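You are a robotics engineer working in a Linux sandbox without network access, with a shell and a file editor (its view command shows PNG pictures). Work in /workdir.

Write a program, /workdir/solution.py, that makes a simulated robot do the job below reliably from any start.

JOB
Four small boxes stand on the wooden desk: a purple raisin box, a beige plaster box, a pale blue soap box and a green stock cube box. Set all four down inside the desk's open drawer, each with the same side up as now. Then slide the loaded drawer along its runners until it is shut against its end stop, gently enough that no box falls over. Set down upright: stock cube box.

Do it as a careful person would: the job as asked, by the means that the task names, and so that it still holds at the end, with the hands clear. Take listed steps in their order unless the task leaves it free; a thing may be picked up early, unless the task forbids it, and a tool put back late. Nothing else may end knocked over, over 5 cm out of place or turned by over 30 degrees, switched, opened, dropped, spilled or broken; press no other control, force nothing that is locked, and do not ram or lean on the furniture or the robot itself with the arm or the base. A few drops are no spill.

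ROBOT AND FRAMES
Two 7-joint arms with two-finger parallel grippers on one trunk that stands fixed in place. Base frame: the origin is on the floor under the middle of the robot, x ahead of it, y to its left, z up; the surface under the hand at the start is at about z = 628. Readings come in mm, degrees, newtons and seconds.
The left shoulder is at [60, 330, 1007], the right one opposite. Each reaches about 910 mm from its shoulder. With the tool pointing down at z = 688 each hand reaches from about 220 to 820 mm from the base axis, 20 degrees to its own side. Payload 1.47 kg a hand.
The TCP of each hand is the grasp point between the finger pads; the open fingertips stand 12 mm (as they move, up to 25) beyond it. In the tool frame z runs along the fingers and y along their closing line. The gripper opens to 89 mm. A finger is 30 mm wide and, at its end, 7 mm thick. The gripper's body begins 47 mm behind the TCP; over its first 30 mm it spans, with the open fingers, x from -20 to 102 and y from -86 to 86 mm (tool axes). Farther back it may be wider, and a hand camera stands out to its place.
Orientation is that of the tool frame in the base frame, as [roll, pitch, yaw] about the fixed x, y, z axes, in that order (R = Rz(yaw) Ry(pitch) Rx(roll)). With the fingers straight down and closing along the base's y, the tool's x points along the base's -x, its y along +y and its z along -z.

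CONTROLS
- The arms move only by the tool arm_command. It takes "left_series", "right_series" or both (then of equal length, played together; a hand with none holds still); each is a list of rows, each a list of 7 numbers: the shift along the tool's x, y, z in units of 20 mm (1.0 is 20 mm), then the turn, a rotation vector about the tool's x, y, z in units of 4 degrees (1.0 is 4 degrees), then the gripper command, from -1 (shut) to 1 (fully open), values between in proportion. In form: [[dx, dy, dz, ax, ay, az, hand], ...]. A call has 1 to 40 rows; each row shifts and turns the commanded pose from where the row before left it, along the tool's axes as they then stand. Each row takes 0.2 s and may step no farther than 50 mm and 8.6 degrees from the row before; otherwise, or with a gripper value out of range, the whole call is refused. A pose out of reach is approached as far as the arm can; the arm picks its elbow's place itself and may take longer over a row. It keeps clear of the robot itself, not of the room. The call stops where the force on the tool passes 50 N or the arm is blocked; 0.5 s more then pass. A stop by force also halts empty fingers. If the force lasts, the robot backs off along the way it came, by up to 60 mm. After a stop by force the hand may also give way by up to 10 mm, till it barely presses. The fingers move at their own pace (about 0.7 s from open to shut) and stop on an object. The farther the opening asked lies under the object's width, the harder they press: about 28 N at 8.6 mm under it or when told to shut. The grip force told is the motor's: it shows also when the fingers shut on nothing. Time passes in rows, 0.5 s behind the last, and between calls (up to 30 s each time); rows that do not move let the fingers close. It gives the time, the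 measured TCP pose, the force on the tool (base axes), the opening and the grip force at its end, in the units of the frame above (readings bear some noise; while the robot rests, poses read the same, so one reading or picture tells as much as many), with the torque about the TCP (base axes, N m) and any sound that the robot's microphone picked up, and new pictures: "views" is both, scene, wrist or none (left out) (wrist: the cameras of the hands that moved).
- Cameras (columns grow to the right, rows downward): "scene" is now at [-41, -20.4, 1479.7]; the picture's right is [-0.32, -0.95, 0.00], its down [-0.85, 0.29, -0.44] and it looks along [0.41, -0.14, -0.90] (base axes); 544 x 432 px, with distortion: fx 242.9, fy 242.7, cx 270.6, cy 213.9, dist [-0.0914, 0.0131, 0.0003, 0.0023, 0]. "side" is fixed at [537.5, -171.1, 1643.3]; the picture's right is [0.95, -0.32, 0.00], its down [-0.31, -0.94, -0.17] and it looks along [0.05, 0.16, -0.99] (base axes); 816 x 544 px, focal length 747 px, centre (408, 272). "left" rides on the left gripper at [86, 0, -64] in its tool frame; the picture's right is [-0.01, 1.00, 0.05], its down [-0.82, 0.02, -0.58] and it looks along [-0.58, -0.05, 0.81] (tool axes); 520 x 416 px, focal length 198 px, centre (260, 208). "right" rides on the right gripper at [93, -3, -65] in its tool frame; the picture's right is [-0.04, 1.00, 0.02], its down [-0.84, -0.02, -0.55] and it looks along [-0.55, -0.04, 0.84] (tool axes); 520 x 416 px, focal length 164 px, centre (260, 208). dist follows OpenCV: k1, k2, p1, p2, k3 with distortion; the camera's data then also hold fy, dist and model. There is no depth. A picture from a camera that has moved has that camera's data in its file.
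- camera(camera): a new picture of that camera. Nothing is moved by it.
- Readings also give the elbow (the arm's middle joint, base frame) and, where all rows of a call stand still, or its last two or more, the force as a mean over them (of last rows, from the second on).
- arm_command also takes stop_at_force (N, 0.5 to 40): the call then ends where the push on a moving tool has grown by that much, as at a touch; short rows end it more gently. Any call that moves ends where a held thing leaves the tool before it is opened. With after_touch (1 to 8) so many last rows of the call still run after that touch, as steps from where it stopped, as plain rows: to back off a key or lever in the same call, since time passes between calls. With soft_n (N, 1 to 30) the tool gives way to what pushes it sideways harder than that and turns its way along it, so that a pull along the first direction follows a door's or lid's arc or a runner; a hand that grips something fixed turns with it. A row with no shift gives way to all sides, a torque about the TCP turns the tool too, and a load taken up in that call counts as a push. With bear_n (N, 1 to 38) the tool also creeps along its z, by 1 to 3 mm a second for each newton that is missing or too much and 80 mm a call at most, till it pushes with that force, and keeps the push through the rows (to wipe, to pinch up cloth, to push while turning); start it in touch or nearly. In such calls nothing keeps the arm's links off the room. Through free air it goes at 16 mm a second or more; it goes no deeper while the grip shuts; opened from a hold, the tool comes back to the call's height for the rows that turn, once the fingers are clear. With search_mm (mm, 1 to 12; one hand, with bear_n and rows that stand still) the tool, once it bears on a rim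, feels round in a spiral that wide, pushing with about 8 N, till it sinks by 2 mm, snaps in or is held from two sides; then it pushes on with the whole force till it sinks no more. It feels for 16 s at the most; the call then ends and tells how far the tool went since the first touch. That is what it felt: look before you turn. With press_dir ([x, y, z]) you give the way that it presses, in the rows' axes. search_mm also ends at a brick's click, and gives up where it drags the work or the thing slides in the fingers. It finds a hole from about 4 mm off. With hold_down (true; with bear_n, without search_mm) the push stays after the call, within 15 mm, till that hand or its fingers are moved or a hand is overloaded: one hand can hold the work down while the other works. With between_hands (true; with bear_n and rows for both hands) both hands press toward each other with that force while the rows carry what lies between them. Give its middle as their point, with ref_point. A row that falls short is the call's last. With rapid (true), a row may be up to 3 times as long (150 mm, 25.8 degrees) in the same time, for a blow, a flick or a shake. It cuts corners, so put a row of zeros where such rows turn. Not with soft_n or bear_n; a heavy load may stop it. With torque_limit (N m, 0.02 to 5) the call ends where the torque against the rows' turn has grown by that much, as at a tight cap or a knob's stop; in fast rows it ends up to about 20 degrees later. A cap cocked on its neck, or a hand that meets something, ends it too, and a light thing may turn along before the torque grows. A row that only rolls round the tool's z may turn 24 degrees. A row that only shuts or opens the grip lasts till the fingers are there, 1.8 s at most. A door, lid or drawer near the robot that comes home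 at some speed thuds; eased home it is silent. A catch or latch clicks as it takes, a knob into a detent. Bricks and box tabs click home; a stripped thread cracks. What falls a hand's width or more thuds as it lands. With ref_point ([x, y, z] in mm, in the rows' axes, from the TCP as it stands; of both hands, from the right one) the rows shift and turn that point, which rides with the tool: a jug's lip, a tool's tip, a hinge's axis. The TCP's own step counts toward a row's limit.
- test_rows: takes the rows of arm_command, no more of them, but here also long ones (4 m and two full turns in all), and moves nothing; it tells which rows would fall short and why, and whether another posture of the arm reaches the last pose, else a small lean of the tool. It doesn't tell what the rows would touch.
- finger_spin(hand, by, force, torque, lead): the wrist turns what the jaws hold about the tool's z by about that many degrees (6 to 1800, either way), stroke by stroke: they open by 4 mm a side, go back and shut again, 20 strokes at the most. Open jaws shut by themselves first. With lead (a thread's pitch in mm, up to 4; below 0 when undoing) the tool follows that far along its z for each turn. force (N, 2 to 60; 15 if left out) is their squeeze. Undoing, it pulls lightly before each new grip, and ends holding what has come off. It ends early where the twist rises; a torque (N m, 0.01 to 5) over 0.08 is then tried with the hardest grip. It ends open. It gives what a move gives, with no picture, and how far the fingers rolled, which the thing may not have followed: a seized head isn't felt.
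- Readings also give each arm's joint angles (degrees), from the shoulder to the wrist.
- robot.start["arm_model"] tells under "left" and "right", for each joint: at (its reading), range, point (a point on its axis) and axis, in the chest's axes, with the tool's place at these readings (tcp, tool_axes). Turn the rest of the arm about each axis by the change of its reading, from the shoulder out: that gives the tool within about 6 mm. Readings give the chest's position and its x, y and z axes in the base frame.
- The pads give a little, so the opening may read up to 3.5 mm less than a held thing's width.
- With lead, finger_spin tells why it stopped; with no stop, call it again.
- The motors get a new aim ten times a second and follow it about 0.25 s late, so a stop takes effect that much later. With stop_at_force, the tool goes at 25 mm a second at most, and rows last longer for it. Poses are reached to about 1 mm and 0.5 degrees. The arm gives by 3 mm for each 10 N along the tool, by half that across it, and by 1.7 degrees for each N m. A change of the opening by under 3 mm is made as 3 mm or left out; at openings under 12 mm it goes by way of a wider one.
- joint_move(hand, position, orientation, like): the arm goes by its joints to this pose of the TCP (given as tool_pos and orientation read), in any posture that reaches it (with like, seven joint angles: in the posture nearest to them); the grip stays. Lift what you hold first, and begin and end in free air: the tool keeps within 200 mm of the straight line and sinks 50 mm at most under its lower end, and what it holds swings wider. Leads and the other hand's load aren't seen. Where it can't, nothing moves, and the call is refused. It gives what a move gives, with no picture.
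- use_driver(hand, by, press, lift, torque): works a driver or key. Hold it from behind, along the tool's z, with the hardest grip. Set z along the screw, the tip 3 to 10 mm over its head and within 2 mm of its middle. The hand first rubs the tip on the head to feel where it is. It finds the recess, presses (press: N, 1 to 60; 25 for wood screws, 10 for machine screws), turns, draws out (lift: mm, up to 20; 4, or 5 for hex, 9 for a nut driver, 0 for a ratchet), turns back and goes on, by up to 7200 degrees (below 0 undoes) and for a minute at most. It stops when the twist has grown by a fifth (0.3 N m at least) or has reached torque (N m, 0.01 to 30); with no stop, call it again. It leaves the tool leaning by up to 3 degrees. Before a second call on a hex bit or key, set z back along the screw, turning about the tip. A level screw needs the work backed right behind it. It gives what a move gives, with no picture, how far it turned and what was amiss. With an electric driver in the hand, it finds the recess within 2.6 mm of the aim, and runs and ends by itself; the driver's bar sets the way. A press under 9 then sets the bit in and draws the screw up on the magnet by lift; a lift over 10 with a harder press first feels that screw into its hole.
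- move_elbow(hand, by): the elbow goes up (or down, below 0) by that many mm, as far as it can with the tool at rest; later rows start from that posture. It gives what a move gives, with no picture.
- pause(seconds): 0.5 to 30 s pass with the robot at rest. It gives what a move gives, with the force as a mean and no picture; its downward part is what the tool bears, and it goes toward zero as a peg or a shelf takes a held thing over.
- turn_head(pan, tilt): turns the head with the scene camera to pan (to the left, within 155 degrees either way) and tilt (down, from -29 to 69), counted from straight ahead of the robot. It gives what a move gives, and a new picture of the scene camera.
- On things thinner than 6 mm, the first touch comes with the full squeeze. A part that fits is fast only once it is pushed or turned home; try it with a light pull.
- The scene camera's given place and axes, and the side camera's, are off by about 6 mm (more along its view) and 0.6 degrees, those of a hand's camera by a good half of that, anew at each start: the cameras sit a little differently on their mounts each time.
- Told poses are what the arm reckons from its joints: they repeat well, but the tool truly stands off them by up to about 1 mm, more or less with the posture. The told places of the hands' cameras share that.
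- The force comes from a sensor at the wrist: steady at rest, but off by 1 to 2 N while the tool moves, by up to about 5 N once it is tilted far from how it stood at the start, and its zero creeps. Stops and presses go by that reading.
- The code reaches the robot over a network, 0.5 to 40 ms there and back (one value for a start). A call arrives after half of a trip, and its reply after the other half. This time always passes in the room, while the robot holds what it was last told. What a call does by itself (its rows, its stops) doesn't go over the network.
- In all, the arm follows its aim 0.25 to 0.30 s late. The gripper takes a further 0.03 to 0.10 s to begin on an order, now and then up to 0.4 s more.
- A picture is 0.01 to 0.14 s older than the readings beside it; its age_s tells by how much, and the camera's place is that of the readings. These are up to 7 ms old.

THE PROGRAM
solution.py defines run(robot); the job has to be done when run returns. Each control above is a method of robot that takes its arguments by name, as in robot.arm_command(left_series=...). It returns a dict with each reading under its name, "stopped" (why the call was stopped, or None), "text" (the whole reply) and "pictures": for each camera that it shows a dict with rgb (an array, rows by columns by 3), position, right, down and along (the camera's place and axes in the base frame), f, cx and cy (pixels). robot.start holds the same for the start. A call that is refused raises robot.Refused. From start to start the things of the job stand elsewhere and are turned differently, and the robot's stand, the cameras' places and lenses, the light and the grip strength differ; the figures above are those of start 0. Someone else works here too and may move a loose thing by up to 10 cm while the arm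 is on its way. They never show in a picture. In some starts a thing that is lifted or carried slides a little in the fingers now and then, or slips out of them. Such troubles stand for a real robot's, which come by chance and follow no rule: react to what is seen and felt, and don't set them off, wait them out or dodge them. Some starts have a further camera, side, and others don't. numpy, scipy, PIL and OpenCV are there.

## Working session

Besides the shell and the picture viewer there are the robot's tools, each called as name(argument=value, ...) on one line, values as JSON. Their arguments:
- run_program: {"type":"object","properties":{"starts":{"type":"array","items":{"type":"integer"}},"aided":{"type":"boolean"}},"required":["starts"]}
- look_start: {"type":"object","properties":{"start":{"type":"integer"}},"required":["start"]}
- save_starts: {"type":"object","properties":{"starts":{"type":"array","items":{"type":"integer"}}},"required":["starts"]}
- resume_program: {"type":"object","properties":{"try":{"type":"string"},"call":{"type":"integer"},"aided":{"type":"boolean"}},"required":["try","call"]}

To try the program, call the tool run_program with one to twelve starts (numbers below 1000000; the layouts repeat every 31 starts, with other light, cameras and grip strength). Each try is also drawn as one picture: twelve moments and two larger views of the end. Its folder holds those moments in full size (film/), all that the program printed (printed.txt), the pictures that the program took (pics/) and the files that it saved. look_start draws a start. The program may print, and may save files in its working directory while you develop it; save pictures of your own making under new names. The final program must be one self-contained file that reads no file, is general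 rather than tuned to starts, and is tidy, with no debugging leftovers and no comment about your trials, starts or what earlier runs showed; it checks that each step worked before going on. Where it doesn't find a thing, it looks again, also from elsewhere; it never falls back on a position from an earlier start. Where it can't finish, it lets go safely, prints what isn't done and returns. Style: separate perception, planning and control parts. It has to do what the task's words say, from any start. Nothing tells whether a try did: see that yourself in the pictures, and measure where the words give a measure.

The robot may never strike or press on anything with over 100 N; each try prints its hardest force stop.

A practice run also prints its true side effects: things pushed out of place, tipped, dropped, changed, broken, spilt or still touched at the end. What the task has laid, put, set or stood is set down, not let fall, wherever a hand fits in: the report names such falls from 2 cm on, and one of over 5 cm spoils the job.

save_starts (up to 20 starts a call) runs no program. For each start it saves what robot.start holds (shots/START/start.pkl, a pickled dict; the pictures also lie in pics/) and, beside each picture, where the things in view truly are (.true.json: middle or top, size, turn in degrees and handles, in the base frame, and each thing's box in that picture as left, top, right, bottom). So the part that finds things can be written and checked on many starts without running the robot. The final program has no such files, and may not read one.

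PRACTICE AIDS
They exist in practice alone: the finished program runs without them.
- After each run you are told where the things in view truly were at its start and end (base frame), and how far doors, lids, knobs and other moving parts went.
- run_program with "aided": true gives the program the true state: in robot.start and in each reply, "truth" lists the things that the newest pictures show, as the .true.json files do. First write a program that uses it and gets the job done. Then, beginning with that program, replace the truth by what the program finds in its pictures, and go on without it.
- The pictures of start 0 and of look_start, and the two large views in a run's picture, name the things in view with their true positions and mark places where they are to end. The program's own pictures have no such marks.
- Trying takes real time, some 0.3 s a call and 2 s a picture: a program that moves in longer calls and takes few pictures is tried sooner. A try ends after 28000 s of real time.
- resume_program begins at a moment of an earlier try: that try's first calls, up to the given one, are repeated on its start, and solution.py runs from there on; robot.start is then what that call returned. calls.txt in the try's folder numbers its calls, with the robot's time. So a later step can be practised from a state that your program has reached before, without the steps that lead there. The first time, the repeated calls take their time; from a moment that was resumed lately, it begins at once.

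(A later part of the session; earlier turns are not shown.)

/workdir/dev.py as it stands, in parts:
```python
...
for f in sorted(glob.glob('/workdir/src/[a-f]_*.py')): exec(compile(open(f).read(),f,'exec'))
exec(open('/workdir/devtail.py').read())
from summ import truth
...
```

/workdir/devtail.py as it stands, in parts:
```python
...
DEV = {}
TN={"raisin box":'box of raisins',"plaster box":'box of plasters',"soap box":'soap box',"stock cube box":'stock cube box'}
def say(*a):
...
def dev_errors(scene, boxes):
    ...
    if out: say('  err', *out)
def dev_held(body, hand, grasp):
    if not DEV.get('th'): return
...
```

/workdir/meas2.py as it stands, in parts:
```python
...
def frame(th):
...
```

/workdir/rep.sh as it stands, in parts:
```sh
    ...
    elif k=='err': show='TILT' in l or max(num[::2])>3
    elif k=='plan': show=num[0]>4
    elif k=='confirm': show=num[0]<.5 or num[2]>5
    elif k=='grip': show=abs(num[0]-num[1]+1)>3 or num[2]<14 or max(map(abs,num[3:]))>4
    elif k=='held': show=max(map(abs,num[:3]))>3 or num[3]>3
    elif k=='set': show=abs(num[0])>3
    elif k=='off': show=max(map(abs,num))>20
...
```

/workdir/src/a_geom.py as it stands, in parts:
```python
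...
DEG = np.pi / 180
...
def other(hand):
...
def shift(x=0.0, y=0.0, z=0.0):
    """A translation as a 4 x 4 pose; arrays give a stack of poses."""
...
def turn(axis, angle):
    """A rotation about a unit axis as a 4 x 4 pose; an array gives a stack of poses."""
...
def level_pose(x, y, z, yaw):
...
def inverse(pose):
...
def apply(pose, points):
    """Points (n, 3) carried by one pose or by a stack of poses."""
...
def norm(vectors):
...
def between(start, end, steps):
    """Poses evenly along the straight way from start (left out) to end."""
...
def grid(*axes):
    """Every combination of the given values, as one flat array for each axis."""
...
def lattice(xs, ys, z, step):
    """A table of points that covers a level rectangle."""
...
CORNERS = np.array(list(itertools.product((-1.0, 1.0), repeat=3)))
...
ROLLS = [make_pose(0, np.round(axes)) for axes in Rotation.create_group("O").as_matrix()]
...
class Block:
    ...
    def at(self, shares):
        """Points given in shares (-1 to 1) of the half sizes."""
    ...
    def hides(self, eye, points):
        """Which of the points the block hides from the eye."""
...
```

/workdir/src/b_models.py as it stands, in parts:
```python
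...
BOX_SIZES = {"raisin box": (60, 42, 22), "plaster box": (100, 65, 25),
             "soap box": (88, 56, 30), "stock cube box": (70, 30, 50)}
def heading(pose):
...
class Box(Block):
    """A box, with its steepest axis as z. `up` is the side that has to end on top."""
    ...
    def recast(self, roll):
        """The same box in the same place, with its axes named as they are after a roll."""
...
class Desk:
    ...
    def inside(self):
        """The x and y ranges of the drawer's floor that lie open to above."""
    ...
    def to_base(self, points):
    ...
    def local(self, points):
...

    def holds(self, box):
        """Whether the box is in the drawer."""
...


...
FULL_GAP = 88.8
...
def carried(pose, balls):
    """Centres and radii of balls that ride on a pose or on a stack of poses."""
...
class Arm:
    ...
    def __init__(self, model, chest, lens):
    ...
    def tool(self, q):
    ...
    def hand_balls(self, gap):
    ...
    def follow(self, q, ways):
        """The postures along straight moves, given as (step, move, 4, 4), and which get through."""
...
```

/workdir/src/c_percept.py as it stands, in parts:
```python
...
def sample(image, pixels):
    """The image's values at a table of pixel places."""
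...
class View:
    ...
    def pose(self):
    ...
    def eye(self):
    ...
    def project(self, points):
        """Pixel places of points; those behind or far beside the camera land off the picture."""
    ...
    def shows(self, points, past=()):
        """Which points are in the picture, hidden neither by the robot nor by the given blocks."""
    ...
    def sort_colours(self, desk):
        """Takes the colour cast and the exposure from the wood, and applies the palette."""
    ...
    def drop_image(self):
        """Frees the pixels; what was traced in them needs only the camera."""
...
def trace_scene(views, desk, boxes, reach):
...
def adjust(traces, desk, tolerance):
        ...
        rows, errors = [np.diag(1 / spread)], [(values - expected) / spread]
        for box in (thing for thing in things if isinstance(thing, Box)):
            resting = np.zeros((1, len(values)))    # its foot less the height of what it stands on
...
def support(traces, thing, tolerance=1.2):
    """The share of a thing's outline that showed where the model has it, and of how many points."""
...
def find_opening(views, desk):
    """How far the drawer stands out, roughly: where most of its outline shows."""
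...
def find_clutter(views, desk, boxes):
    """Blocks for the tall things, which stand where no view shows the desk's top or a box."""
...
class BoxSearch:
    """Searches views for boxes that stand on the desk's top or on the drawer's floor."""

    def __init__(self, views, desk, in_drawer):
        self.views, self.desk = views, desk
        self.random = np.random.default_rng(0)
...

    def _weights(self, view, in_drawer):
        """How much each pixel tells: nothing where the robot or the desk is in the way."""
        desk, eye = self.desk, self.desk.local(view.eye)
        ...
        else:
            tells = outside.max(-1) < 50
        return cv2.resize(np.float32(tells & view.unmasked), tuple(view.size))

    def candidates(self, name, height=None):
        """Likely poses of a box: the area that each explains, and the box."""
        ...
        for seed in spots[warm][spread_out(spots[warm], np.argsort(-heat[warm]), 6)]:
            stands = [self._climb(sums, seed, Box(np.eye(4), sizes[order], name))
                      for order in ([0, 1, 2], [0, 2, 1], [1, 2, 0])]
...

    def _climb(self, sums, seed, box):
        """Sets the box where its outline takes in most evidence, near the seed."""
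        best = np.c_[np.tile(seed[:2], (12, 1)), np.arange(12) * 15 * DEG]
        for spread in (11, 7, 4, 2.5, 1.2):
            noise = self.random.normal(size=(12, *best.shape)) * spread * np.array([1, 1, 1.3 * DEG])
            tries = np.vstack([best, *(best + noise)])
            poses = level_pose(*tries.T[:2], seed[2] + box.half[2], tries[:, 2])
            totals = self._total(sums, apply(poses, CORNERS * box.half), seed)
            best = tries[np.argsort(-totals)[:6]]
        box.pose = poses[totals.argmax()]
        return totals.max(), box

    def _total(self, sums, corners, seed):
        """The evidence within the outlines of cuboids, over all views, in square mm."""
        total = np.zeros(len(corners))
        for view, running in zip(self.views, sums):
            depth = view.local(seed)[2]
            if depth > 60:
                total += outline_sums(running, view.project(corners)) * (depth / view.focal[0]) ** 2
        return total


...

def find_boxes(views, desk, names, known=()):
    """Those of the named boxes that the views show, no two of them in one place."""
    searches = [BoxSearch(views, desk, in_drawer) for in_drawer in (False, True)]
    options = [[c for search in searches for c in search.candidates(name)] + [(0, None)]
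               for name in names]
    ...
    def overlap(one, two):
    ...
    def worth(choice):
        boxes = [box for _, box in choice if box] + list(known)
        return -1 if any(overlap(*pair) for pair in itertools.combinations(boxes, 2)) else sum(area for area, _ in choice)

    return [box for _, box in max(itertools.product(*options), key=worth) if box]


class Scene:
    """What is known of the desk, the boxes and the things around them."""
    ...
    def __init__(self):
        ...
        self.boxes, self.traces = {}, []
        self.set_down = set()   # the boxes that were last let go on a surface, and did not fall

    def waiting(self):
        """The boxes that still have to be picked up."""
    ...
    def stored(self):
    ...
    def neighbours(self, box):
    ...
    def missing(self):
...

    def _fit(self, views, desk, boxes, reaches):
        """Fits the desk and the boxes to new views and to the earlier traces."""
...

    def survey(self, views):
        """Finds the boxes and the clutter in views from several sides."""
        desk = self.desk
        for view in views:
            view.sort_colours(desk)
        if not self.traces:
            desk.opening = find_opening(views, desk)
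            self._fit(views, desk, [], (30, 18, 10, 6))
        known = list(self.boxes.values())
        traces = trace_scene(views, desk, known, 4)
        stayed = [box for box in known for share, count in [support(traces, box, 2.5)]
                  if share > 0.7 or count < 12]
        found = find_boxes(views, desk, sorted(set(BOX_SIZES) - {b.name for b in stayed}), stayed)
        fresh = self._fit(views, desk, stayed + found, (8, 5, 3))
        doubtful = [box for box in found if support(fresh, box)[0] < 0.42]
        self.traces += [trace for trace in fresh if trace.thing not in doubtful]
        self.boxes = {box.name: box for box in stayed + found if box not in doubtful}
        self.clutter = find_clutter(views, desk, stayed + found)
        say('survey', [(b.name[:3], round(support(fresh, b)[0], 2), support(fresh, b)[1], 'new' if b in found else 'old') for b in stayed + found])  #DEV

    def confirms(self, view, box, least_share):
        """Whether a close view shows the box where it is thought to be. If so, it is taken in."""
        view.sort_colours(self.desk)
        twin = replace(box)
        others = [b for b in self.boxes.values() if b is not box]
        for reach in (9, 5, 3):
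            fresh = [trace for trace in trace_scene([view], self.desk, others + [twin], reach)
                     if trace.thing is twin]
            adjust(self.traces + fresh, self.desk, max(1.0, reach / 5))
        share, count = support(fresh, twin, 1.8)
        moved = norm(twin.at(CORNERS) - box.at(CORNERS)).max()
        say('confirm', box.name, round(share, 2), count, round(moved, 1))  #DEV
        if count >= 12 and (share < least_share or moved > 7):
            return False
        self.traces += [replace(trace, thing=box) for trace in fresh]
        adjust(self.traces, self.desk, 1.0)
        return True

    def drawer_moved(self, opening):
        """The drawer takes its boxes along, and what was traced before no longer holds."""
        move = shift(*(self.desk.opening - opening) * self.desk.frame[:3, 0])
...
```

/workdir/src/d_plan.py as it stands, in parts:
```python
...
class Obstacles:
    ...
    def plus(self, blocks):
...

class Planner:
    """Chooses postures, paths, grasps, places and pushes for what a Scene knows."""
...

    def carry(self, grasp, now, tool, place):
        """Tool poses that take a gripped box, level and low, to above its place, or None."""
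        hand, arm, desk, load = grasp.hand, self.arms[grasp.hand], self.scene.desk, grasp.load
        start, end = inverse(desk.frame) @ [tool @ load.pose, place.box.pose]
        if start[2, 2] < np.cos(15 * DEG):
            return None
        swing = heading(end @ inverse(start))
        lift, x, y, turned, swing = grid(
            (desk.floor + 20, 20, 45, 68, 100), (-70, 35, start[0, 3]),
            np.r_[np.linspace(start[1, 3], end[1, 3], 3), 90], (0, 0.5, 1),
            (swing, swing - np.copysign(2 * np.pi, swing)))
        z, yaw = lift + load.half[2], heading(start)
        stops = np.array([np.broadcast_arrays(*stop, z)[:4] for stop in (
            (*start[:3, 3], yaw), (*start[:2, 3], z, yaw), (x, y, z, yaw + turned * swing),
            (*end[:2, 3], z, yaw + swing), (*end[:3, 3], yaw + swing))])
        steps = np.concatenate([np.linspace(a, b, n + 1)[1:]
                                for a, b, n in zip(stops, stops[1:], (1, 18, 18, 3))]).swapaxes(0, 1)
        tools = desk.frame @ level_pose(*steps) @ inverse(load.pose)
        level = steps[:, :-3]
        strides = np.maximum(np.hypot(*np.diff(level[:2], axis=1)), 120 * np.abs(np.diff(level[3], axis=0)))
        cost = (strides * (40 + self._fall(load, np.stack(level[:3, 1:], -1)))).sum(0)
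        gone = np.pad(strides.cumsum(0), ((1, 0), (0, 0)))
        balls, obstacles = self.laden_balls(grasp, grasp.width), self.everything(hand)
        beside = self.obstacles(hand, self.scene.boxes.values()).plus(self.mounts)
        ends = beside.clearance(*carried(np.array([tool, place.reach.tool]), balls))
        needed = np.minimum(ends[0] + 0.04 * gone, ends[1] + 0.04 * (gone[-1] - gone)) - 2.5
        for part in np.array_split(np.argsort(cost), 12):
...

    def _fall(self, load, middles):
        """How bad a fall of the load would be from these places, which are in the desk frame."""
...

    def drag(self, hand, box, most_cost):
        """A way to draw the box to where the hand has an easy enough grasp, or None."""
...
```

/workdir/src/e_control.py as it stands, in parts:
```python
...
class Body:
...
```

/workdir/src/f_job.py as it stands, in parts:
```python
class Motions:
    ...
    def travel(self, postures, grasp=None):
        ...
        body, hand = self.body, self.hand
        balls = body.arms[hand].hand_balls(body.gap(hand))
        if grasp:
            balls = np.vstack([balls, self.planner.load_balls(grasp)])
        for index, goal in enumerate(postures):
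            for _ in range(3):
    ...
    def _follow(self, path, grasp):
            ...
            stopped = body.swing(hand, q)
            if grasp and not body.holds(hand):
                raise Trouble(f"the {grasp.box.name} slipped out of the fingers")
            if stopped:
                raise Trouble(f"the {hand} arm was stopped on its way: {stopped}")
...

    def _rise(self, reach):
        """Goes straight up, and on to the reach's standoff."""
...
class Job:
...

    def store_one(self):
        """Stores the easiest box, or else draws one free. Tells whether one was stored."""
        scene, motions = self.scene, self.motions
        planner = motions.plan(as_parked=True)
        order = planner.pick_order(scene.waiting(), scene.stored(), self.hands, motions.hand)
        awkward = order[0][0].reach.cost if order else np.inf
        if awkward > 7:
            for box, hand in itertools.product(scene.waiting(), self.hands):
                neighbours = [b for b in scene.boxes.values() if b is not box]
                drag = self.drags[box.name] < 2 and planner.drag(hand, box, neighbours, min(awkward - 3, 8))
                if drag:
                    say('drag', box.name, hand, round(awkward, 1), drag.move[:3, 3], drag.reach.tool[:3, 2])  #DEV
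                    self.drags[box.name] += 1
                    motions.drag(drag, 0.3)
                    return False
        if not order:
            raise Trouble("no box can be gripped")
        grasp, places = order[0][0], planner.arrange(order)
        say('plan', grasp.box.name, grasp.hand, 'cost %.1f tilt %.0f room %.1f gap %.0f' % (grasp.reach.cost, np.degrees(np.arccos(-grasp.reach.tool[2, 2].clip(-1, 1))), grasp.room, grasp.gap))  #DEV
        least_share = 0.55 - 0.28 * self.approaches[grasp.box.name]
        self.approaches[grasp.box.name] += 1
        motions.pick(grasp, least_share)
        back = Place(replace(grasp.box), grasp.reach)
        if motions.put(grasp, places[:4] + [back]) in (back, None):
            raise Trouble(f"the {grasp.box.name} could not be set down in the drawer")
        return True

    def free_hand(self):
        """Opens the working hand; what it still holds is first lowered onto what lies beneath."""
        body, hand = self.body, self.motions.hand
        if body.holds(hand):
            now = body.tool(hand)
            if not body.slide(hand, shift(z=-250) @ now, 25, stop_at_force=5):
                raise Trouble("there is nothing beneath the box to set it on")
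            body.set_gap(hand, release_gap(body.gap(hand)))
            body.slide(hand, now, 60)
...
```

```bash
cd /workdir && python - <<'E'
p='/workdir/src/d_plan.py'; s=open(p).read()
a=s.index('    def carry('); b=s.index('    def _fall')
s=s[:a]+'''    def carry(self, grasp, now, tool, place):
        """Tool poses that take a gripped box, low over the desk, to above its place, or None."""
        hand, load, desk = grasp.hand, grasp.load, self.scene.desk
        start, end = inverse(desk.frame) @ [tool @ load.pose, place.box.pose]
        routes = level_routes(start, end, load.half[2] + np.array([desk.floor + 20, 20, 45, 68, 100]))
        turns = np.abs(np.diff(routes[..., :3, :3], axis=0)).max((2, 3))
        strides = np.maximum(norm(np.diff(routes[..., :3, 3], axis=0)), 120 * turns)
        cost = (strides * (40 + self._fall(load, routes[1:, :, :3, 3]))).sum(0)
        gone = np.pad(strides.cumsum(0), ((1, 0), (0, 0)))

        tools, balls = desk.frame @ routes @ inverse(load.pose), self.laden_balls(grasp, grasp.width)
        beside = self.obstacles(hand, self.scene.boxes.values()).plus(self.mounts)
        ends = beside.clearance(*carried(np.array([tool, place.reach.tool]), balls)) - 2.5
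        needed = np.minimum(ends[0] + 0.04 * gone, ends[1] + 0.04 * (gone[-1] - gone)).clip(max=12)
        for part in np.array_split(np.argsort(cost), 12):
            sinking = [tools[-1, part] + share * (place.reach.tool - tools[-1, part])
                       for share in (0.33, 0.67, 1)]
            postures, through = self.arms[hand].follow(np.tile(now, (len(part), 1)),
                                                       [*tools[:, part], *sinking])
            part, postures = part[through], postures[:len(tools), through]
            clear = (self.room(hand, postures, balls, self.everything(hand)) > needed[:, part]).all(0)
            if clear.any():
                return tools[:, part[clear][0]]
        return None

'''+s[b:]
s=s.replace('''class Planner:''','''def level_routes(start, end, heights):
    """Ways for a box, as (step, way, 4, 4) in the desk frame: up, and round one corner to the end.

    The box turns on the way, and is upright again by the corner.
    """
    leaning = np.cross(Z, start[:3, 2])
    leaning *= np.arccos(min(start[2, 2], 1)) / max(norm(leaning), 1e-9)
    yaw = heading(Rotation.from_rotvec(-leaning).as_matrix() @ start[:3, :3])
    swing = (heading(end) - yaw) % (2 * np.pi)
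    x, y, z, turned, swing = grid((-70, 35, start[0, 3]), [*np.linspace(start[1, 3], end[1, 3], 3), 90],
                                  heights, (0, 0.5, 1), (swing, swing - 2 * np.pi))
    up, corner, over = (np.array(np.broadcast_arrays(*stop)) for stop in (
        (*start[:2, 3], z, yaw, 1), (x, y, z, yaw + turned * swing, 0), (*end[:2, 3], z, yaw + swing, 0)))
    *places, tilted = np.hstack([np.linspace(up, corner, 18, False, axis=1),
                                 np.linspace(corner, over, 19, axis=1)])
    routes = level_pose(*places)
    routes[..., :3, :3] = Rotation.from_rotvec(tilted[:, :1] * leaning).as_matrix()[:, None] @ routes[..., :3, :3]
    return routes


class Planner:''')
open(p,'w').write(s)

p='/workdir/src/c_percept.py'; s=open(p).read()
s=s.replace("if isinstance(thing, Box)):","if isinstance(thing, Box) and not thing.askew):")
s=s.replace('''    def __init__(self, views, desk, in_drawer):
        self.views, self.desk = views, desk''','''    def __init__(self, views, desk, in_drawer, known):
        self.views, self.desk, self.known = views, desk, known''')
s=s.replace('''"""Searches views for boxes that stand on the desk's top or on the drawer's floor."""''','''"""Searches views for boxes on the desk's top or in the drawer, beside the known ones."""''')
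s=s.replace('''nothing where the robot or the desk is in the way."""''','''nothing where the robot, the desk or a box is in the way."""''')
s=s.replace('''            tells = outside.max(-1) < 50
''','''            tells = outside.max(-1) < 50
        for box in self.known:
            tells &= ~box.hides(view.eye, desk.to_base(eye + 2000 * rays))
''')
s=s.replace("def candidates(self, name, height=None):","def candidates(self, name, askew):")
s=s.replace("Box(np.eye(4), sizes[order], name))","Box(np.eye(4), sizes[order], name, askew=askew))")
a=s.index('    def _climb'); b=s.index('    def _total')
s=s[:a]+'''    def _climb(self, sums, seed, box):
        """Sets the box where its outline takes in most evidence, near the seed."""
        best = level_pose(*seed + box.half[2] * Z, np.arange(12) * 15 * DEG)
        freedom = np.array([(1, 1, box.askew), 1.3 * DEG * np.array([box.askew, box.askew, 1])])
        for spread in (24, 20, 15) * box.askew + (11, 7, 4, 2.5, 1.2):
            poses = np.tile(best, (70 if box.askew else 13, 1, 1))
            noise = self.random.normal(size=(len(poses), 2, 3)) * spread * freedom
            noise[:len(best)] = 0
            poses[:, :3, 3] += noise[:, 0]
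            poses[:, :3, :3] = Rotation.from_rotvec(noise[:, 1]).as_matrix() @ poses[:, :3, :3]
            corners = apply(poses, CORNERS * box.half)
            sunk = np.maximum(seed[2] - corners[..., 2].min(1), 0)
            poses[:, 2, 3] += sunk
            totals = self._total(sums, corners + sunk[:, None, None] * Z, seed)
            best = poses[np.argsort(-totals)[:6]]
        box.pose = best[0]
        return totals.max(), box.recast(max(ROLLS, key=lambda roll: box.pose[2] @ roll[2]))

'''+s[b:]
s=s.replace("def find_boxes(views, desk, names, known=()):","def find_boxes(views, desk, names, known=(), askew=False):").replace("BoxSearch(views, desk, in_drawer) for","BoxSearch(views, desk, in_drawer, known) for").replace("search.candidates(name)","search.candidates(name, askew)")
s=s.replace('''        boxes = [box for _, box in choice if box] + list(known)
        return -1 if any(overlap(*pair) for pair in itertools.combinations(boxes, 2)) else sum(area for area, _ in choice)
''','''        boxes = [box for _, box in choice if box]
        pairs = [*itertools.combinations(boxes, 2), *itertools.product(boxes, () if askew else known)]
        return -1 if any(overlap(*pair) for pair in pairs) else sum(area for area, _ in choice)
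''')
s=s.replace('''class Scene:''','''def face_prints(views, box, screens):
    """For each face of a box: how sharply the best view shows it, and its pattern."""
    face, prints = lattice((-0.8, 0.8), (-0.8, 0.8), 1, 0.04), []
    for axis, side in itertools.product(range(3), (-1, 1)):
        points = box.at(np.roll(face * (1, 1, side), axis + 1, -1))
        best = 0.0, np.zeros(face.shape[:2])
        for view in views:
            sight = view.eye - points.mean((0, 1))
            facing = side * box.pose[:3, axis] @ sight / norm(sight)
            sharpness = (facing - 0.2) * min(view.focal[0] / norm(sight), 1)
            if sharpness > best[0] and view.shows(points, screens).mean() > 0.85:
                light = sample(view.tones[..., 2], view.project(points))
                cells = 25 / np.roll(box.half, -axis - 1)[:2]   # to the mm
                pattern = ndimage.gaussian_filter(light, 1.5 * cells) - ndimage.gaussian_filter(light, 14 * cells)
                best = sharpness, pattern / np.hypot(pattern.std(), 0.02)
        prints.append(best)
    return prints


def likeness(prints, others):
    return sum(min(a, b) * ((one * two).mean() - 0.45) for (a, one), (b, two) in zip(prints, others))


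class Scene:''')
a=s.index('    def survey('); b=s.index('    def confirms')
s=s[:a]+'''    def survey(self, views):
        """Finds the boxes and the clutter in views from several sides."""
        desk = self.desk
        for view in views:
            view.sort_colours(desk)
        if not self.traces:
            desk.opening = find_opening(views, desk)
            self._fit(views, desk, [], (30, 18, 10, 6))
        known = list(self.boxes.values())
        traces = trace_scene(views, desk, known, 4)
        stayed = [box for box in known for share, count in [support(traces, box, 2.5)]
                  if share > 0.7 or count < 12]
        found = self._search(views, stayed)
        self.boxes = {box.name: box for box in stayed + found}
        self.traces += self._fit(views, desk, stayed + found, (4, 3))
        self.clutter = find_clutter(views, desk, stayed + found)
        for box in found:
            self._recognise(views, box)

    def _search(self, views, known):
        """The other boxes that the views show: standing flat or, failing that, askew."""
        best = {name: (0.42, None) for name in BOX_SIZES if all(b.name != name for b in known)}
        for askew in (False, True):
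            sure = known + [box for share, box in best.values() if share > 0.65]
            names = [name for name, (share, _) in best.items() if share <= 0.65
                     and (name in self.prints or not askew)]
            found = find_boxes(views, self.desk, names, sure, askew) if names else []
            traces = self._fit(views, self.desk, sure + found, (8, 5, 3)) if found else []
            for box in found:
                share = support(traces, box)[0] - 0.08 * askew
                say('found', box.name, askew, round(share, 2), support(traces, box)[1], self.desk.local(box.middle), 2 * box.half, round(np.degrees(np.arccos(min(box.pose[2, 2], 1)))))  #DEV
                if share > best[box.name][0]:
                    best[box.name] = share, box
        return [box for _, box in best.values() if box]

    def _recognise(self, views, box):
        """Learns a box's print at first sight; later the print tells which side was up."""
        screens = self.neighbours(box) + self.desk.screens()
        if box.name not in self.prints:
            self.prints[box.name] = np.argsort(box.half), face_prints(views, box, screens)
            self.set_down.add(box.name)
            return
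        shape, prints = self.prints[box.name]
        meant = self.meant.get(box.name, 1.0)
        bias = 0.3 if box.name in self.set_down else 0.04

        def merit(roll):
            unturned = abs(roll[2, 2] - meant) < 0.5
            return likeness(prints, face_prints(views, box.recast(roll), screens)) + bias * unturned

        rolls = [roll for roll in ROLLS if (np.argsort(box.recast(roll).half) == shape).all()]
        box.up = max(rolls, key=merit)[2, :3]
        say('side', box.name, box.up, [(r[2, :3].astype(int).tolist(), round(merit(r), 2)) for r in rolls])  #DEV

'''+s[b:]
s=s.replace("        self.set_down = set()","        self.prints, self.meant = {}, {}\n        self.set_down = set()")
open(p,'w').write(s)

p='/workdir/src/f_job.py'; s=open(p).read()
s=s.replace('''        balls = body.arms[hand].hand_balls(body.gap(hand))
        if grasp:
            balls = np.vstack([balls, self.planner.load_balls(grasp)])
''','''        balls = (self.planner.laden_balls(grasp, body.gap(hand)) if grasp
                 else body.arms[hand].hand_balls(body.gap(hand)))
''')
a=s.index('    def _rise'); b=s.index('    def drag(')
s=s[:a]+'''    def _let_go(self, reach, gap):
        """Opens the fingers this far, and takes them up and away."""
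        self.body.set_gap(self.hand, gap)
        self.body.slide(self.hand, np.array([reach.above, reach.standoff]), 70)
        self.body.set_gap(self.hand, FULL_GAP)

    def _keep(self, grasp):
        if not self.body.holds(self.hand):
            raise Trouble(f"the {grasp.box.name} slipped out of the fingers")

    def grip(self, grasp, least_share):
        body, hand, box = self.body, grasp.hand, grasp.box
        reach = self._hover(hand, box, grasp.reach, least_share)
        try:
            body.set_gap(hand, grasp.gap)
            body.slide(hand, reach.above)
            if self._sink(reach.tool, 25, 6) > 3:
                raise Trouble(f"the fingers met something on their way round the {box.name}")
            self._check(box, least_share / 3)
            body.set_gap(hand, grasp.width - 9)
            say('grip', body.gap(hand), round(grasp.width, 1), body.reading[hand + '_grip_force'], body.force(hand))  #DEV
            if not body.holds(hand) or body.gap(hand) > grasp.width + 5:
                raise Trouble(f"the fingers did not close on the {box.name} as expected")
        except Trouble:
            self._let_go(reach, grasp.gap)
            raise
        self.scene.taken(box)

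    def _carry(self, grasp, places):
        """Takes the gripped box to above one of the places, and gives that place."""
        body, hand = self.body, self.hand
        if grasp.box.askew and body.tool(hand)[2, 3] < grasp.reach.tool[2, 3] + 5:
            body.slide(hand, grasp.reach.above, 50)
        for place in places:
            way = self.plan().carry(grasp, body.posture(hand), body.tool(hand), place)
            if way is not None:
                stopped = body.slide(hand, way[0], 50) or body.slide(hand, way[1:], 130)
                self._keep(grasp)
                if stopped:
                    raise Trouble(f"the {hand} arm was stopped on its way: {stopped}")
                if (np.abs(body.tool(hand) - way[-1]) < (0.05, 0.05, 0.05, 5)).all():
                    return place
                say('carry fell short')  #DEV
                break
        say('carry by joints')  #DEV
        body.slide(hand, shift(z=45) @ body.tool(hand), 50)
        self._keep(grasp)
        index = self.travel([place.reach.posture for place in places], grasp)
        if index is None:
            raise Trouble(f"there is no clear way for the {grasp.box.name}")
        body.slide(hand, places[index].reach.above)
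        return places[index]

    def put(self, grasp, places):
        """Sets the gripped box down, by touch, at the first of the places that takes it."""
        body, hand, places = self.body, self.hand, places[:5]
        while places:
            place = self._carry(grasp, places)
            dev_held(self, grasp)  #DEV
            over, below = body.tool(hand), shift(z=-8) @ place.reach.tool
            if self._sink(shift(z=14) @ place.reach.tool, 25, 5) < 2:
                left = self._sink(below, 7, 3)
            else:
                self._keep(grasp)
                left = self._sink(below, 7, 10)     # a box that hangs askew is pressed level
            say('set', round(left - 8, 1), body.force(hand), body.gap(hand))  #DEV
            if left < 28 and body.holds(hand):
                self._let_go(place.reach, release_gap(grasp.width))
                self.scene.placed(place.box)
                return self._check(place.box, 0.5)
            body.slide(hand, over, 60)
            self._keep(grasp)
            places.remove(place)
        raise Trouble(f"something is in the way of the {grasp.box.name}")

'''+s[b:]
s=s.replace('''            if grasp and not body.holds(hand):
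                raise Trouble(f"the {grasp.box.name} slipped out of the fingers")
''','''            if grasp:
                self._keep(grasp)
''')
a=s.index('    def store_one'); b=s.index('    def free_hand')
s=s[:a]+'''    def store_one(self):
        """Stores the easiest box, or else prepares one. Tells whether the scene is still known."""
        planner = self.motions.plan(as_parked=True)
        order = planner.pick_order(self.hands, self.motions.hand)
        cost = order[0][0].reach.cost if order else np.inf
        for box in self.scene.waiting() if cost > 7 else ():
            if box.rolls_needed or box.askew or self.scene.desk.holds(box):
                regrasp = not order and planner.regrasp(self.hands, box)
                if regrasp:
                    say('regrasp')  #DEV
                    self.move_box(*regrasp)
                    return True
            elif self.drags[box.name] < 2:
                for hand in self.hands:
                    drag = planner.drag(hand, box, min(cost - 3, 8))
                    if drag:
                        say('drag', box.name, hand, round(cost, 1), drag.move[:3, 3], drag.reach.tool[:3, 2])  #DEV
                        self.drags[box.name] += 1
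                        self.motions.drag(drag, 0.3)
                        return False
        if not order:
            raise Trouble("no box can be gripped")
        self.move_box(order[0][0], planner.arrange(order))
        return True

    def move_box(self, grasp, places):
        """Where close looks keep doubting a box that surveys find, they are trusted less."""
        name = grasp.box.name
        say('plan', grasp.box.name, grasp.hand, 'cost %.1f tilt %.0f room %.1f gap %.0f' % (grasp.reach.cost, np.degrees(np.arccos(-grasp.reach.tool[2, 2].clip(-1, 1))), grasp.room, grasp.gap), 'rolls' * bool(grasp.box.rolls_needed))  #DEV
        self.approaches[name] += 1
        self.motions.grip(grasp, 0.75 - 0.25 * self.approaches[name])
        self.approaches[name] = 0
        self.motions.put(grasp, places)

'''+s[b:]
a=s.index('    def survey('); b=s.index('    def store_one')
s=s[:a]+'''    def survey(self, spot=None):
        """Looks the desk and the drawer over, again from elsewhere while a box is missing.

        A spot where a box was lost is also looked at from close by.
        """
        for round_, offset in enumerate(self.ELSEWHERE):
            sights = [(eye + offset, *sight) for eye, *sight in self.SURVEY]
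            if spot is not None:
                x, y, z = spot
                eyes = apply(level_pose(x, y, z, round_ + np.arange(3) * 2.1), np.array([[110, 0, 230]]))
                sights += [(eye, (x - 110, x + 110), (y - 110, y + 110), z) for eye in eyes[:, 0]]
            views = [view for sight in sights if (view := self.motions.view(*sight))]
            if len(views) > 1:
                self.scene.survey(views)
                dev_errors(self.scene, self.scene.boxes.values())  #DEV
                for view in views:
                    view.drop_image()
                if not self.scene.missing():
                    return
            elif len(self.hands) > 1:
                self.motions.use(other(self.motions.hand))

    def load_drawer(self):
        """Stores box after box, till a survey shows them all in the drawer."""
        scene, spot = self.scene, None
        for _ in range(14):
            try:
                self.survey(spot if scene.missing() else None)
                if not scene.waiting():
                    break
                for _ in range(8):
                    if not (scene.waiting() and self.store_one()):
                        break
            except Trouble as trouble:
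                print(f"Looking again, as {trouble}.")
                say('TROUBLE', trouble)  #DEV
                spot = scene.desk.beneath(self.body.tool(self.motions.hand)[:3, 3])
                self.free_hand()
        if len(scene.stored()) < len(BOX_SIZES):
            raise Trouble("not all boxes could be stored")

'''+s[b:]
open(p,'w').write(s)

p='/workdir/src/b_models.py'; s=open(p).read()
s=s.replace('''    def holds(self, box):''','''    def beneath(self, point):
        """The nearest spot on the top or well within the drawer, in the desk frame."""
        x, y, _ = self.local(point)
        return (x, y, 0.0) if x > 25 else (self.inside[0][0] / 2, np.clip(y, -120, 120), self.floor)

    def holds(self, box):''')
open(p,'w').write(s)
p='/workdir/src/c_percept.py'; s=open(p).read()
s=s.replace('''    def _fit(self''','''    def taken(self, box):
        del self.boxes[box.name]
        self.set_down.discard(box.name)

    def placed(self, box):
        self.boxes[box.name], self.meant[box.name] = box, box.up[2]
        self.set_down.add(box.name)

    def _fit(self''')
open(p,'w').write(s)
p='/workdir/devtail.py'; s=open(p).read()
s=s[:s.index('def dev_held')]+'''def dev_held(m, grasp):
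    body, hand = m.body, m.hand
    if 'dev_drop' in globals(): dev_drop(m, grasp)
    if not DEV.get('th'): return
    body.look(hand); t = DEV['th'][TN[grasp.box.name]]
    say('  held', (np.array(t['centre']) - (body.tool(hand) @ grasp.load.pose)[:3, 3]), t['tilt'])
'''
open(p,'w').write(s)
E
cat > devdrop.py <<'E'

def dev_drop(m, grasp):
    # test of the recovery: let each box go once, tilted, from where it is carried
    body, hand = m.body, m.hand
    done = DEV.setdefault('dropped', set()); rng = DEV.setdefault('rng', np.random.default_rng(int(abs(body.robot.start['left_tool_pos'][0]*10 + np.asarray(body.robot.start['pictures']['scene']['rgb']).sum()))))
    if grasp.box.name in done: return
    done.add(grasp.box.name)
    t0 = body.tool(hand); balls = m.planner.laden_balls(grasp, grasp.width); P = m.plan(); arm = body.arms[hand]
    up = shift(z=rng.uniform(20, 60)) @ t0
    for _ in range(40):
        t = shift(*(m.scene.desk.frame[:3, :2] @ (rng.normal(size=2) * (15, 40) + (170 * (rng.random() < .35), 0)))) @ up @ turn(Y, rng.uniform(-.9, .9)) @ turn(X, rng.uniform(-.6, .6))
        q, ok = arm.follow(body.posture(hand)[None], np.concatenate([up[None], between(up, t, 8)])[:, None])
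        if ok[0] and P.room(hand, q, balls, P.everything(hand)).min() > 10 and P._fall(grasp.load, m.scene.desk.local((t @ grasp.load.pose)[:3, 3][None]))[0] < 600: break
    else: t = up
    body.slide(hand, np.array([up, t])); say('DROP', grasp.box.name, m.scene.desk.local(t[:3, 3]))
    body.set_gap(hand, FULL_GAP); m._keep(grasp)
E
sed -i "s/    if k=='survey'.*/    if k=='found': show='True' in l or num[0]<.6\n    elif k=='side': show=True/; s/elif k=='plan': show=num\[0\]>4/elif k=='plan': show=num[0]>5 or 'rolls' in l/; s/show=num\[0\]<.5 or num\[2\]>5/show=num[0]<.3 or num[2]>7/; s/elif k=='end': show=.*/elif k=='end': show=abs(num[0])>5 or 'True' not in l\n    elif k=='HEARD': show=False/; s/show=max(map(abs,num\[:3\]))>3 or num\[3\]>3/show=max(map(abs,num[:3]))>9 or num[3]>9/; s/elif k=='set': show=abs(num\[0\])>3/elif k=='set': show=not -3<num[0]<10/" rep.sh
./build.sh dev devdrop.py; python tplan.py 0 1 8 22 25 | cut -c1-200
```

```text
2402 solution.py
 0 | sto l c1 t14 L45 F195 | rai l c0 t0 L20 F128 | soa l c1 t14 L20 F128 | pla r c6 t22 NOCARRY  1.4s
 1 | sto l c0 t0 L45 F153 | rai l c0 t0 L20 F278 | pla l c0 t7 NOCARRY | soa l c2 t21 L20 F128  1.3s
 8 | pla r c0 t7 L20 F128 | soa r c3 t21 L20 F128 | sto r c6 t45 NOCARRY | rai r c7 t37 L20 F128  1.1s
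22 | sto l c0 t0 L45 F153 | pla l c0 t0 L20 F128 | rai l c0 t0 NOCARRY | soa l c1 t14 L20 F428  1.1s
25 | rai l c0 t0 L45 F303 | sto l c0 t0 L45 F303 | pla l c0 t0 L20 F128 | soa l c6 t29 L20 F278  0.4s
```

run_program(starts=[108,121], aided=true)

```text
start 108: the program ran to its end; ended at 510 s after 295 calls; force stops 0; side effects: plasters pack was dropped, not set down; stock box was dropped, not set down; soap box was dropped, not set down; raisins pack was dropped, not set down; picture: runs/008_start108/film.png
truly, at the start (base frame, mm): box of raisins middle [430.0, 594.0, 755.0], turned -30.0 degrees; inside of the left desk drawer top [483.0, 319.0, 636.0], turned -43.0 degrees; box of plasters middle [665.0, 602.0, 756.0], turned -71.0 degrees; soap box middle [585.0, 417.0, 759.0], turned 47.0 degrees; stock cube box middle [564.0, 556.0, 769.0], turned 109.0 degrees; left desk drawer middle [478.0, 313.0, 651.0], slid to 275.6 (shut 0.0, open 300.0)
truly, at the end (base frame, mm): box of raisins middle [657.0, 481.0, 647.0], turned -43.0 degrees; box of plasters middle [743.0, 405.0, 648.0], turned -43.0 degrees; soap box middle [579.0, 535.0, 651.0], turned 152.0 degrees; stock cube box middle [762.0, 490.0, 660.0], turned 151.0 degrees; left desk drawer middle [667.0, 514.0, 651.0], slid to -0.0 (shut 0.0, open 300.0)
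truly, parts that move: left desk drawer slides from 0 (shut) to 300 (open) mm: 275.6 at the start, -0 to 275.6 on the way, -0 at the end; right desk drawer slides from 0 (shut) to 300 (open) mm: -0 at the start, -0 to -0 on the way, -0 at the end
Looking again, as the plaster box slipped out of the fingers.
Looking again, as the stock cube box slipped out of the fingers.
Looking again, as the raisin box slipped out of the fingers.
Looking again, as the soap box slipped out of the fingers.
Looking again, as the stock cube box does not show where it was expected.
All four boxes are in the shut drawer.

start 121: the program ran to its end; ended at 645 s after 405 calls; force stops 1, the hardest at 50 N; side effects: plasters pack broken; soap box was dropped, not set down; plasters pack was dropped, not set down; raisins pack was dropped, not set down; picture: runs/008_start121/film.png
truly, at the start (base frame, mm): box of raisins middle [820.0, -103.0, 761.0], turned 88.0 degrees; inside of the left desk drawer top [681.0, -353.0, 642.0], turned -49.0 degrees; box of plasters middle [639.0, -77.0, 762.0], turned -102.0 degrees; soap box middle [752.0, -234.0, 765.0], turned 87.0 degrees; stock cube box middle [789.0, 19.0, 775.0], turned 28.0 degrees; left desk drawer middle [675.0, -359.0, 657.0], slid to 291.7 (shut 0.0, open 300.0)
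truly, at the end (base frame, mm): box of raisins middle [734.0, -520.0, 653.0], turned 41.0 degrees; inside of the left desk drawer top [678.0, -355.0, 642.0], turned -49.0 degrees; box of plasters middle [519.0, -280.0, 654.0], turned -141.0 degrees; soap box middle [680.0, -319.0, 657.0], turned 41.0 degrees; stock cube box middle [636.0, -455.0, 667.0], turned -49.0 degrees; left desk drawer middle [672.0, -361.0, 657.0], slid to 294.7 (shut 0.0, open 300.0); living room door lever middle [295.0, 577.0, 1030.0], turned to -0.0 degrees (shut 0.0, open 40.0)
truly, parts that move: left desk drawer slides from 0 (shut) to 300 (open) mm: 291.7 at the start, 291.6 to 294.7 on the way, 294.7 at the end; living room door lever turns from 0 (shut) to 40 (open) degrees: -0 at the start, -0 to -0 on the way, -0 at the end
Looking again, as the plaster box slipped out of the fingers.
Looking again, as the soap box slipped out of the fingers.
Looking again, as the stock cube box slipped out of the fingers.
Looking again, as the raisin box slipped out of the fingers.
Looking again, as the fingers did not close on the plaster box as expected.
Looking again, as the plaster box slipped out of the fingers.
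Looking again, as the plaster box slipped out of the fingers.
Looking again, as no box can be gripped.
Looking again, as the plaster box does not show where it was expected.
Looking again, as the plaster box does not show where it was expected.
Looking again, as the fingers did not close on the plaster box as expected.
Looking again, as the fingers did not close on the plaster box as expected.
Looking again, as no box can be gripped.
Looking again, as no box can be gripped.
Giving up, as not all boxes could be stored.
Not done: the plaster box is not in the drawer; the drawer is not shut.
```

```bash
cd /workdir && ./rep.sh 008 | cut -c1-150 | head -90; ls runs/008_start108
```

```text
== 008_start108
[50 #26] DROP plaster box [ -93.  -172.5  152. ]
[51 #27] TROUBLE the plaster box slipped out of the fingers
[79 #50] found plaster box False 0.24 181 [-110.  -176.   -61.3] [65.6 25.  98.1] 0
[79 #50] found plaster box True 0.69 188 [-110.1 -174.7  -62.2] [ 24.8  64.  101.4] 39
[79 #50] side plaster box [-1.  0.  0.] [([-1, 0, 0], 0.21), ([1, 0, 0], 0.0), ([1, 0, 0], -0.07), ([-1, 0, 0], -0.13)]
[79 #50]   err rai 1.2/-0 soa 0.9/-0 sto 1.0/-1 pla 1.2/1 TILT50
[112 #64] DROP stock cube box [-60.4  18.5  98.8]
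[114 #65] TROUBLE the stock cube box slipped out of the fingers
[140 #86] side stock cube box [-0. -1.  0.] [([0, 1, 0], -0.14), ([0, -1, 0], 0.03), ([0, 1, 0], -0.05), ([0, -1, 0], 0.01)]
[140 #86]   err rai 0.9/-0 soa 1.0/-0 pla 1.4/1 TILT50 sto 1.1/0 TILT90
[167 #99] DROP raisin box [-107.5   -8.1   72.6]
[169 #100] TROUBLE the raisin box slipped out of the fingers
[194 #122] side raisin box [0. 0. 1.] [([0, 0, -1], -0.0), ([0, 0, -1], -0.07), ([0, 0, 1], -0.1), ([0, 0, 1], 0.26)]
[194 #122]   err soa 1.0/-0 pla 1.3/1 TILT50 sto 1.3/0 TILT90 rai 0.7/-0
[230 #142] plan plaster box left cost 1.1 tilt 23 room 12.6 gap 89 rolls
[237 #145]   err pla 1.4/1 TILT50
[247 #150]   err pla 1.3/1 TILT50
[304 #175] DROP soap box [-131.2  139.   109.7]
[305 #176] TROUBLE the soap box slipped out of the fingers
[326 #195] side soap box [0. 0. 1.] [([0, 0, -1], -0.25), ([0, 0, -1], -0.14), ([0, 0, 1], -0.16), ([0, 0, 1], 0.2)]
[326 #195]   err sto 1.2/0 TILT90 rai 0.6/0 pla 3.8/-0 soa 1.1/-0
[363 #215] regrasp
[363 #215] plan stock cube box left cost 1.0 tilt 14 room 7.7 gap 82 rolls
[369 #218]   err sto 1.2/0 TILT90
[377 #223]   err sto 1.1/0 TILT90
[380 #224] grip 46.1 50.0 16.4 [-1.2 -0.6  5.6]
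[392 #228]   held [-22.7 -22.3  -7.8] 90
[396 #230] set 17.6 [-0.1 -0.1  0.1] 46.1
[402 #235] confirm stock cube box 0.55 44 17.8
[402 #235]   err sto 20.5/1 TILT90
[402 #235] TROUBLE the stock cube box does not show where it was expected
[413 #245] side stock cube box [ 0. -1.  0.] [([0, 1, 0], 0.16), ([0, -1, 0], 0.3), ([0, 1, 0], 0.2), ([0, -1, 0], 0.31)]
[413 #245]   err rai 0.6/0 pla 4.5/-0 soa 0.4/-0 sto 1.5/0 TILT90
[413 #245] plan stock cube box left cost 5.0 tilt 36 room 9.8 gap 89 rolls
[418 #248]   err sto 1.4/0 TILT90
[425 #253]   err sto 1.4/0 TILT90
[428 #254] grip 65.2 69.3 17.0 [-1.4  0.   5.7]
[466 #276]   err rai 0.6/0 pla 4.5/-0 soa 0.4/-0 sto 1.0/1
== 008_start121
[48 #25] DROP plaster box [-117.6  159.1   76.9]
[50 #26] TROUBLE the plaster box slipped out of the fingers
[72 #47] side plaster box [0. 0. 1.] [([0, 0, -1], 0.0), ([0, 0, -1], -0.26), ([0, 0, 1], -0.12), ([0, 0, 1], 0.28)]
[103 #59] DROP soap box [-88.8  16.7  98.7]
[104 #60] TROUBLE the soap box slipped out of the fingers
[126 #80] side soap box [0. 0. 1.] [([0, 0, -1], -0.03), ([0, 0, -1], -0.07), ([0, 0, 1], -0.19), ([0, 0, 1], 0.19)]
[193 #113] DROP stock cube box [-55.5 -30.4 138.9]
[195 #114] TROUBLE the stock cube box slipped out of the fingers
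[221 #137] side stock cube box [ 0. -1.  0.] [([0, 1, 0], 0.0), ([0, -1, 0], 0.01), ([0, 1, 0], -0.08), ([0, -1, 0], 0.03)]
[221 #137]   err rai 1.0/-1 pla 1.9/1 soa 1.1/0 sto 1.6/-0 TILT90
[251 #151] DROP raisin box [-142.9 -143.8   71.4]
[253 #152] TROUBLE the raisin box slipped out of the fingers
[278 #174] side raisin box [0. 0. 1.] [([0, 0, -1], -0.01), ([0, 0, -1], -0.03), ([0, 0, 1], -0.02), ([0, 0, 1], 0.23)]
[278 #174]   err pla 1.8/1 soa 1.1/0 sto 1.6/0 TILT90 rai 0.6/0
[317 #194] plan plaster box right cost 6.5 tilt 0 room 2.8 gap 89
[341 #204] grip 70.1 65.0 25.8 [-6.5  2.5  6.9]
[346 #207] TROUBLE the fingers did not close on the plaster box as expected
[357 #217]   err pla 2.0/-1 soa 1.1/0 sto 1.6/0 TILT90 rai 0.8/-0
[357 #217] plan plaster box right cost 6.5 tilt 0 room 2.8 gap 89
[378 #227] grip 69.6 65.0 26.6 [-8.2  3.8  9.1]
[380 #228] STOP arm_command stopped in row 5 (right hand): the force on the tool passed its limit at 50 N (the readings are from after the stop); the 
[380 #228] TROUBLE the plaster box slipped out of the fingers
[404 #249] side plaster box [0. 0. 1.] [([0, 0, -1], 0.0), ([0, 0, -1], -0.2), ([0, 0, 1], -0.19), ([0, 0, 1], 0.2)]
[404 #249]   err soa 0.7/0 sto 1.0/-0 TILT90 rai 1.0/0 pla 2.3/0
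[424 #258] grip 66.7 65.0 26.2 [-6.2  2.2  5.5]
[435 #260] TROUBLE the plaster box slipped out of the fingers
[458 #281] found plaster box False 0.59 217 [-166.   156.3  -95.3] [100.9  62.1  24.9] 0
[458 #281] found plaster box True 0.64 212 [-166.4  155.5  -83.9] [97.5 60.2 24.9] 14
[458 #281] side plaster box [0. 0. 1.] [([0, 0, -1], 0.0), ([0, 0, -1], -0.23), ([0, 0, 1], -0.21), ([0, 0, 1], 0.2)]
[458 #281]   err soa 1.3/0 sto 1.8/-0 TILT90 rai 1.2/0 pla 12.0/1
[458 #281] plan stock cube box right cost 6.6 tilt 54 room 8.2 gap 86 rolls
[466 #285]   err sto 1.7/-0 TILT90
[474 #290]   err sto 1.5/-0 TILT90
[503 #302] TROUBLE no box can be gripped
[516 #313]   err soa 1.2/0 rai 1.2/0 pla 12.0/1 sto 2.0/-0
[516 #313] plan plaster box right cost 23.5 tilt 18 room 1.1 gap 72
[524 #317] confirm plaster box 1.0 36 29.7
[524 #317]   err pla 12.0/1
[524 #317] TROUBLE the plaster box does not show where it was expected
[536 #327]   err soa 1.1/0 rai 1.1/0 pla 12.0/1 sto 2.1/-0
[536 #327] plan plaster box right cost 19.1 tilt 22 room 1.0 gap 67
[543 #331] confirm plaster box 1.0 36 29.7
[543 #331]   err pla 12.0/0
[543 #331] TROUBLE the plaster box does not show where it was expected
[553 #342]   err soa 1.0/0 rai 1.1/0 pla 12.0/0 sto 2.1/-0
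[553 #342] plan plaster box right cost 17.2 tilt 22 room 1.0 gap 67
[559 #346] confirm plaster box 1.0 36 37.8
[559 #346]   err pla 12.0/0
[568 #351] confirm plaster box 0.63 38 24.9
[568 #351]   err pla 12.0/0
calls.txt
film
film.png
pics
printed.txt
rec.pkl
say.txt
solution.py
```

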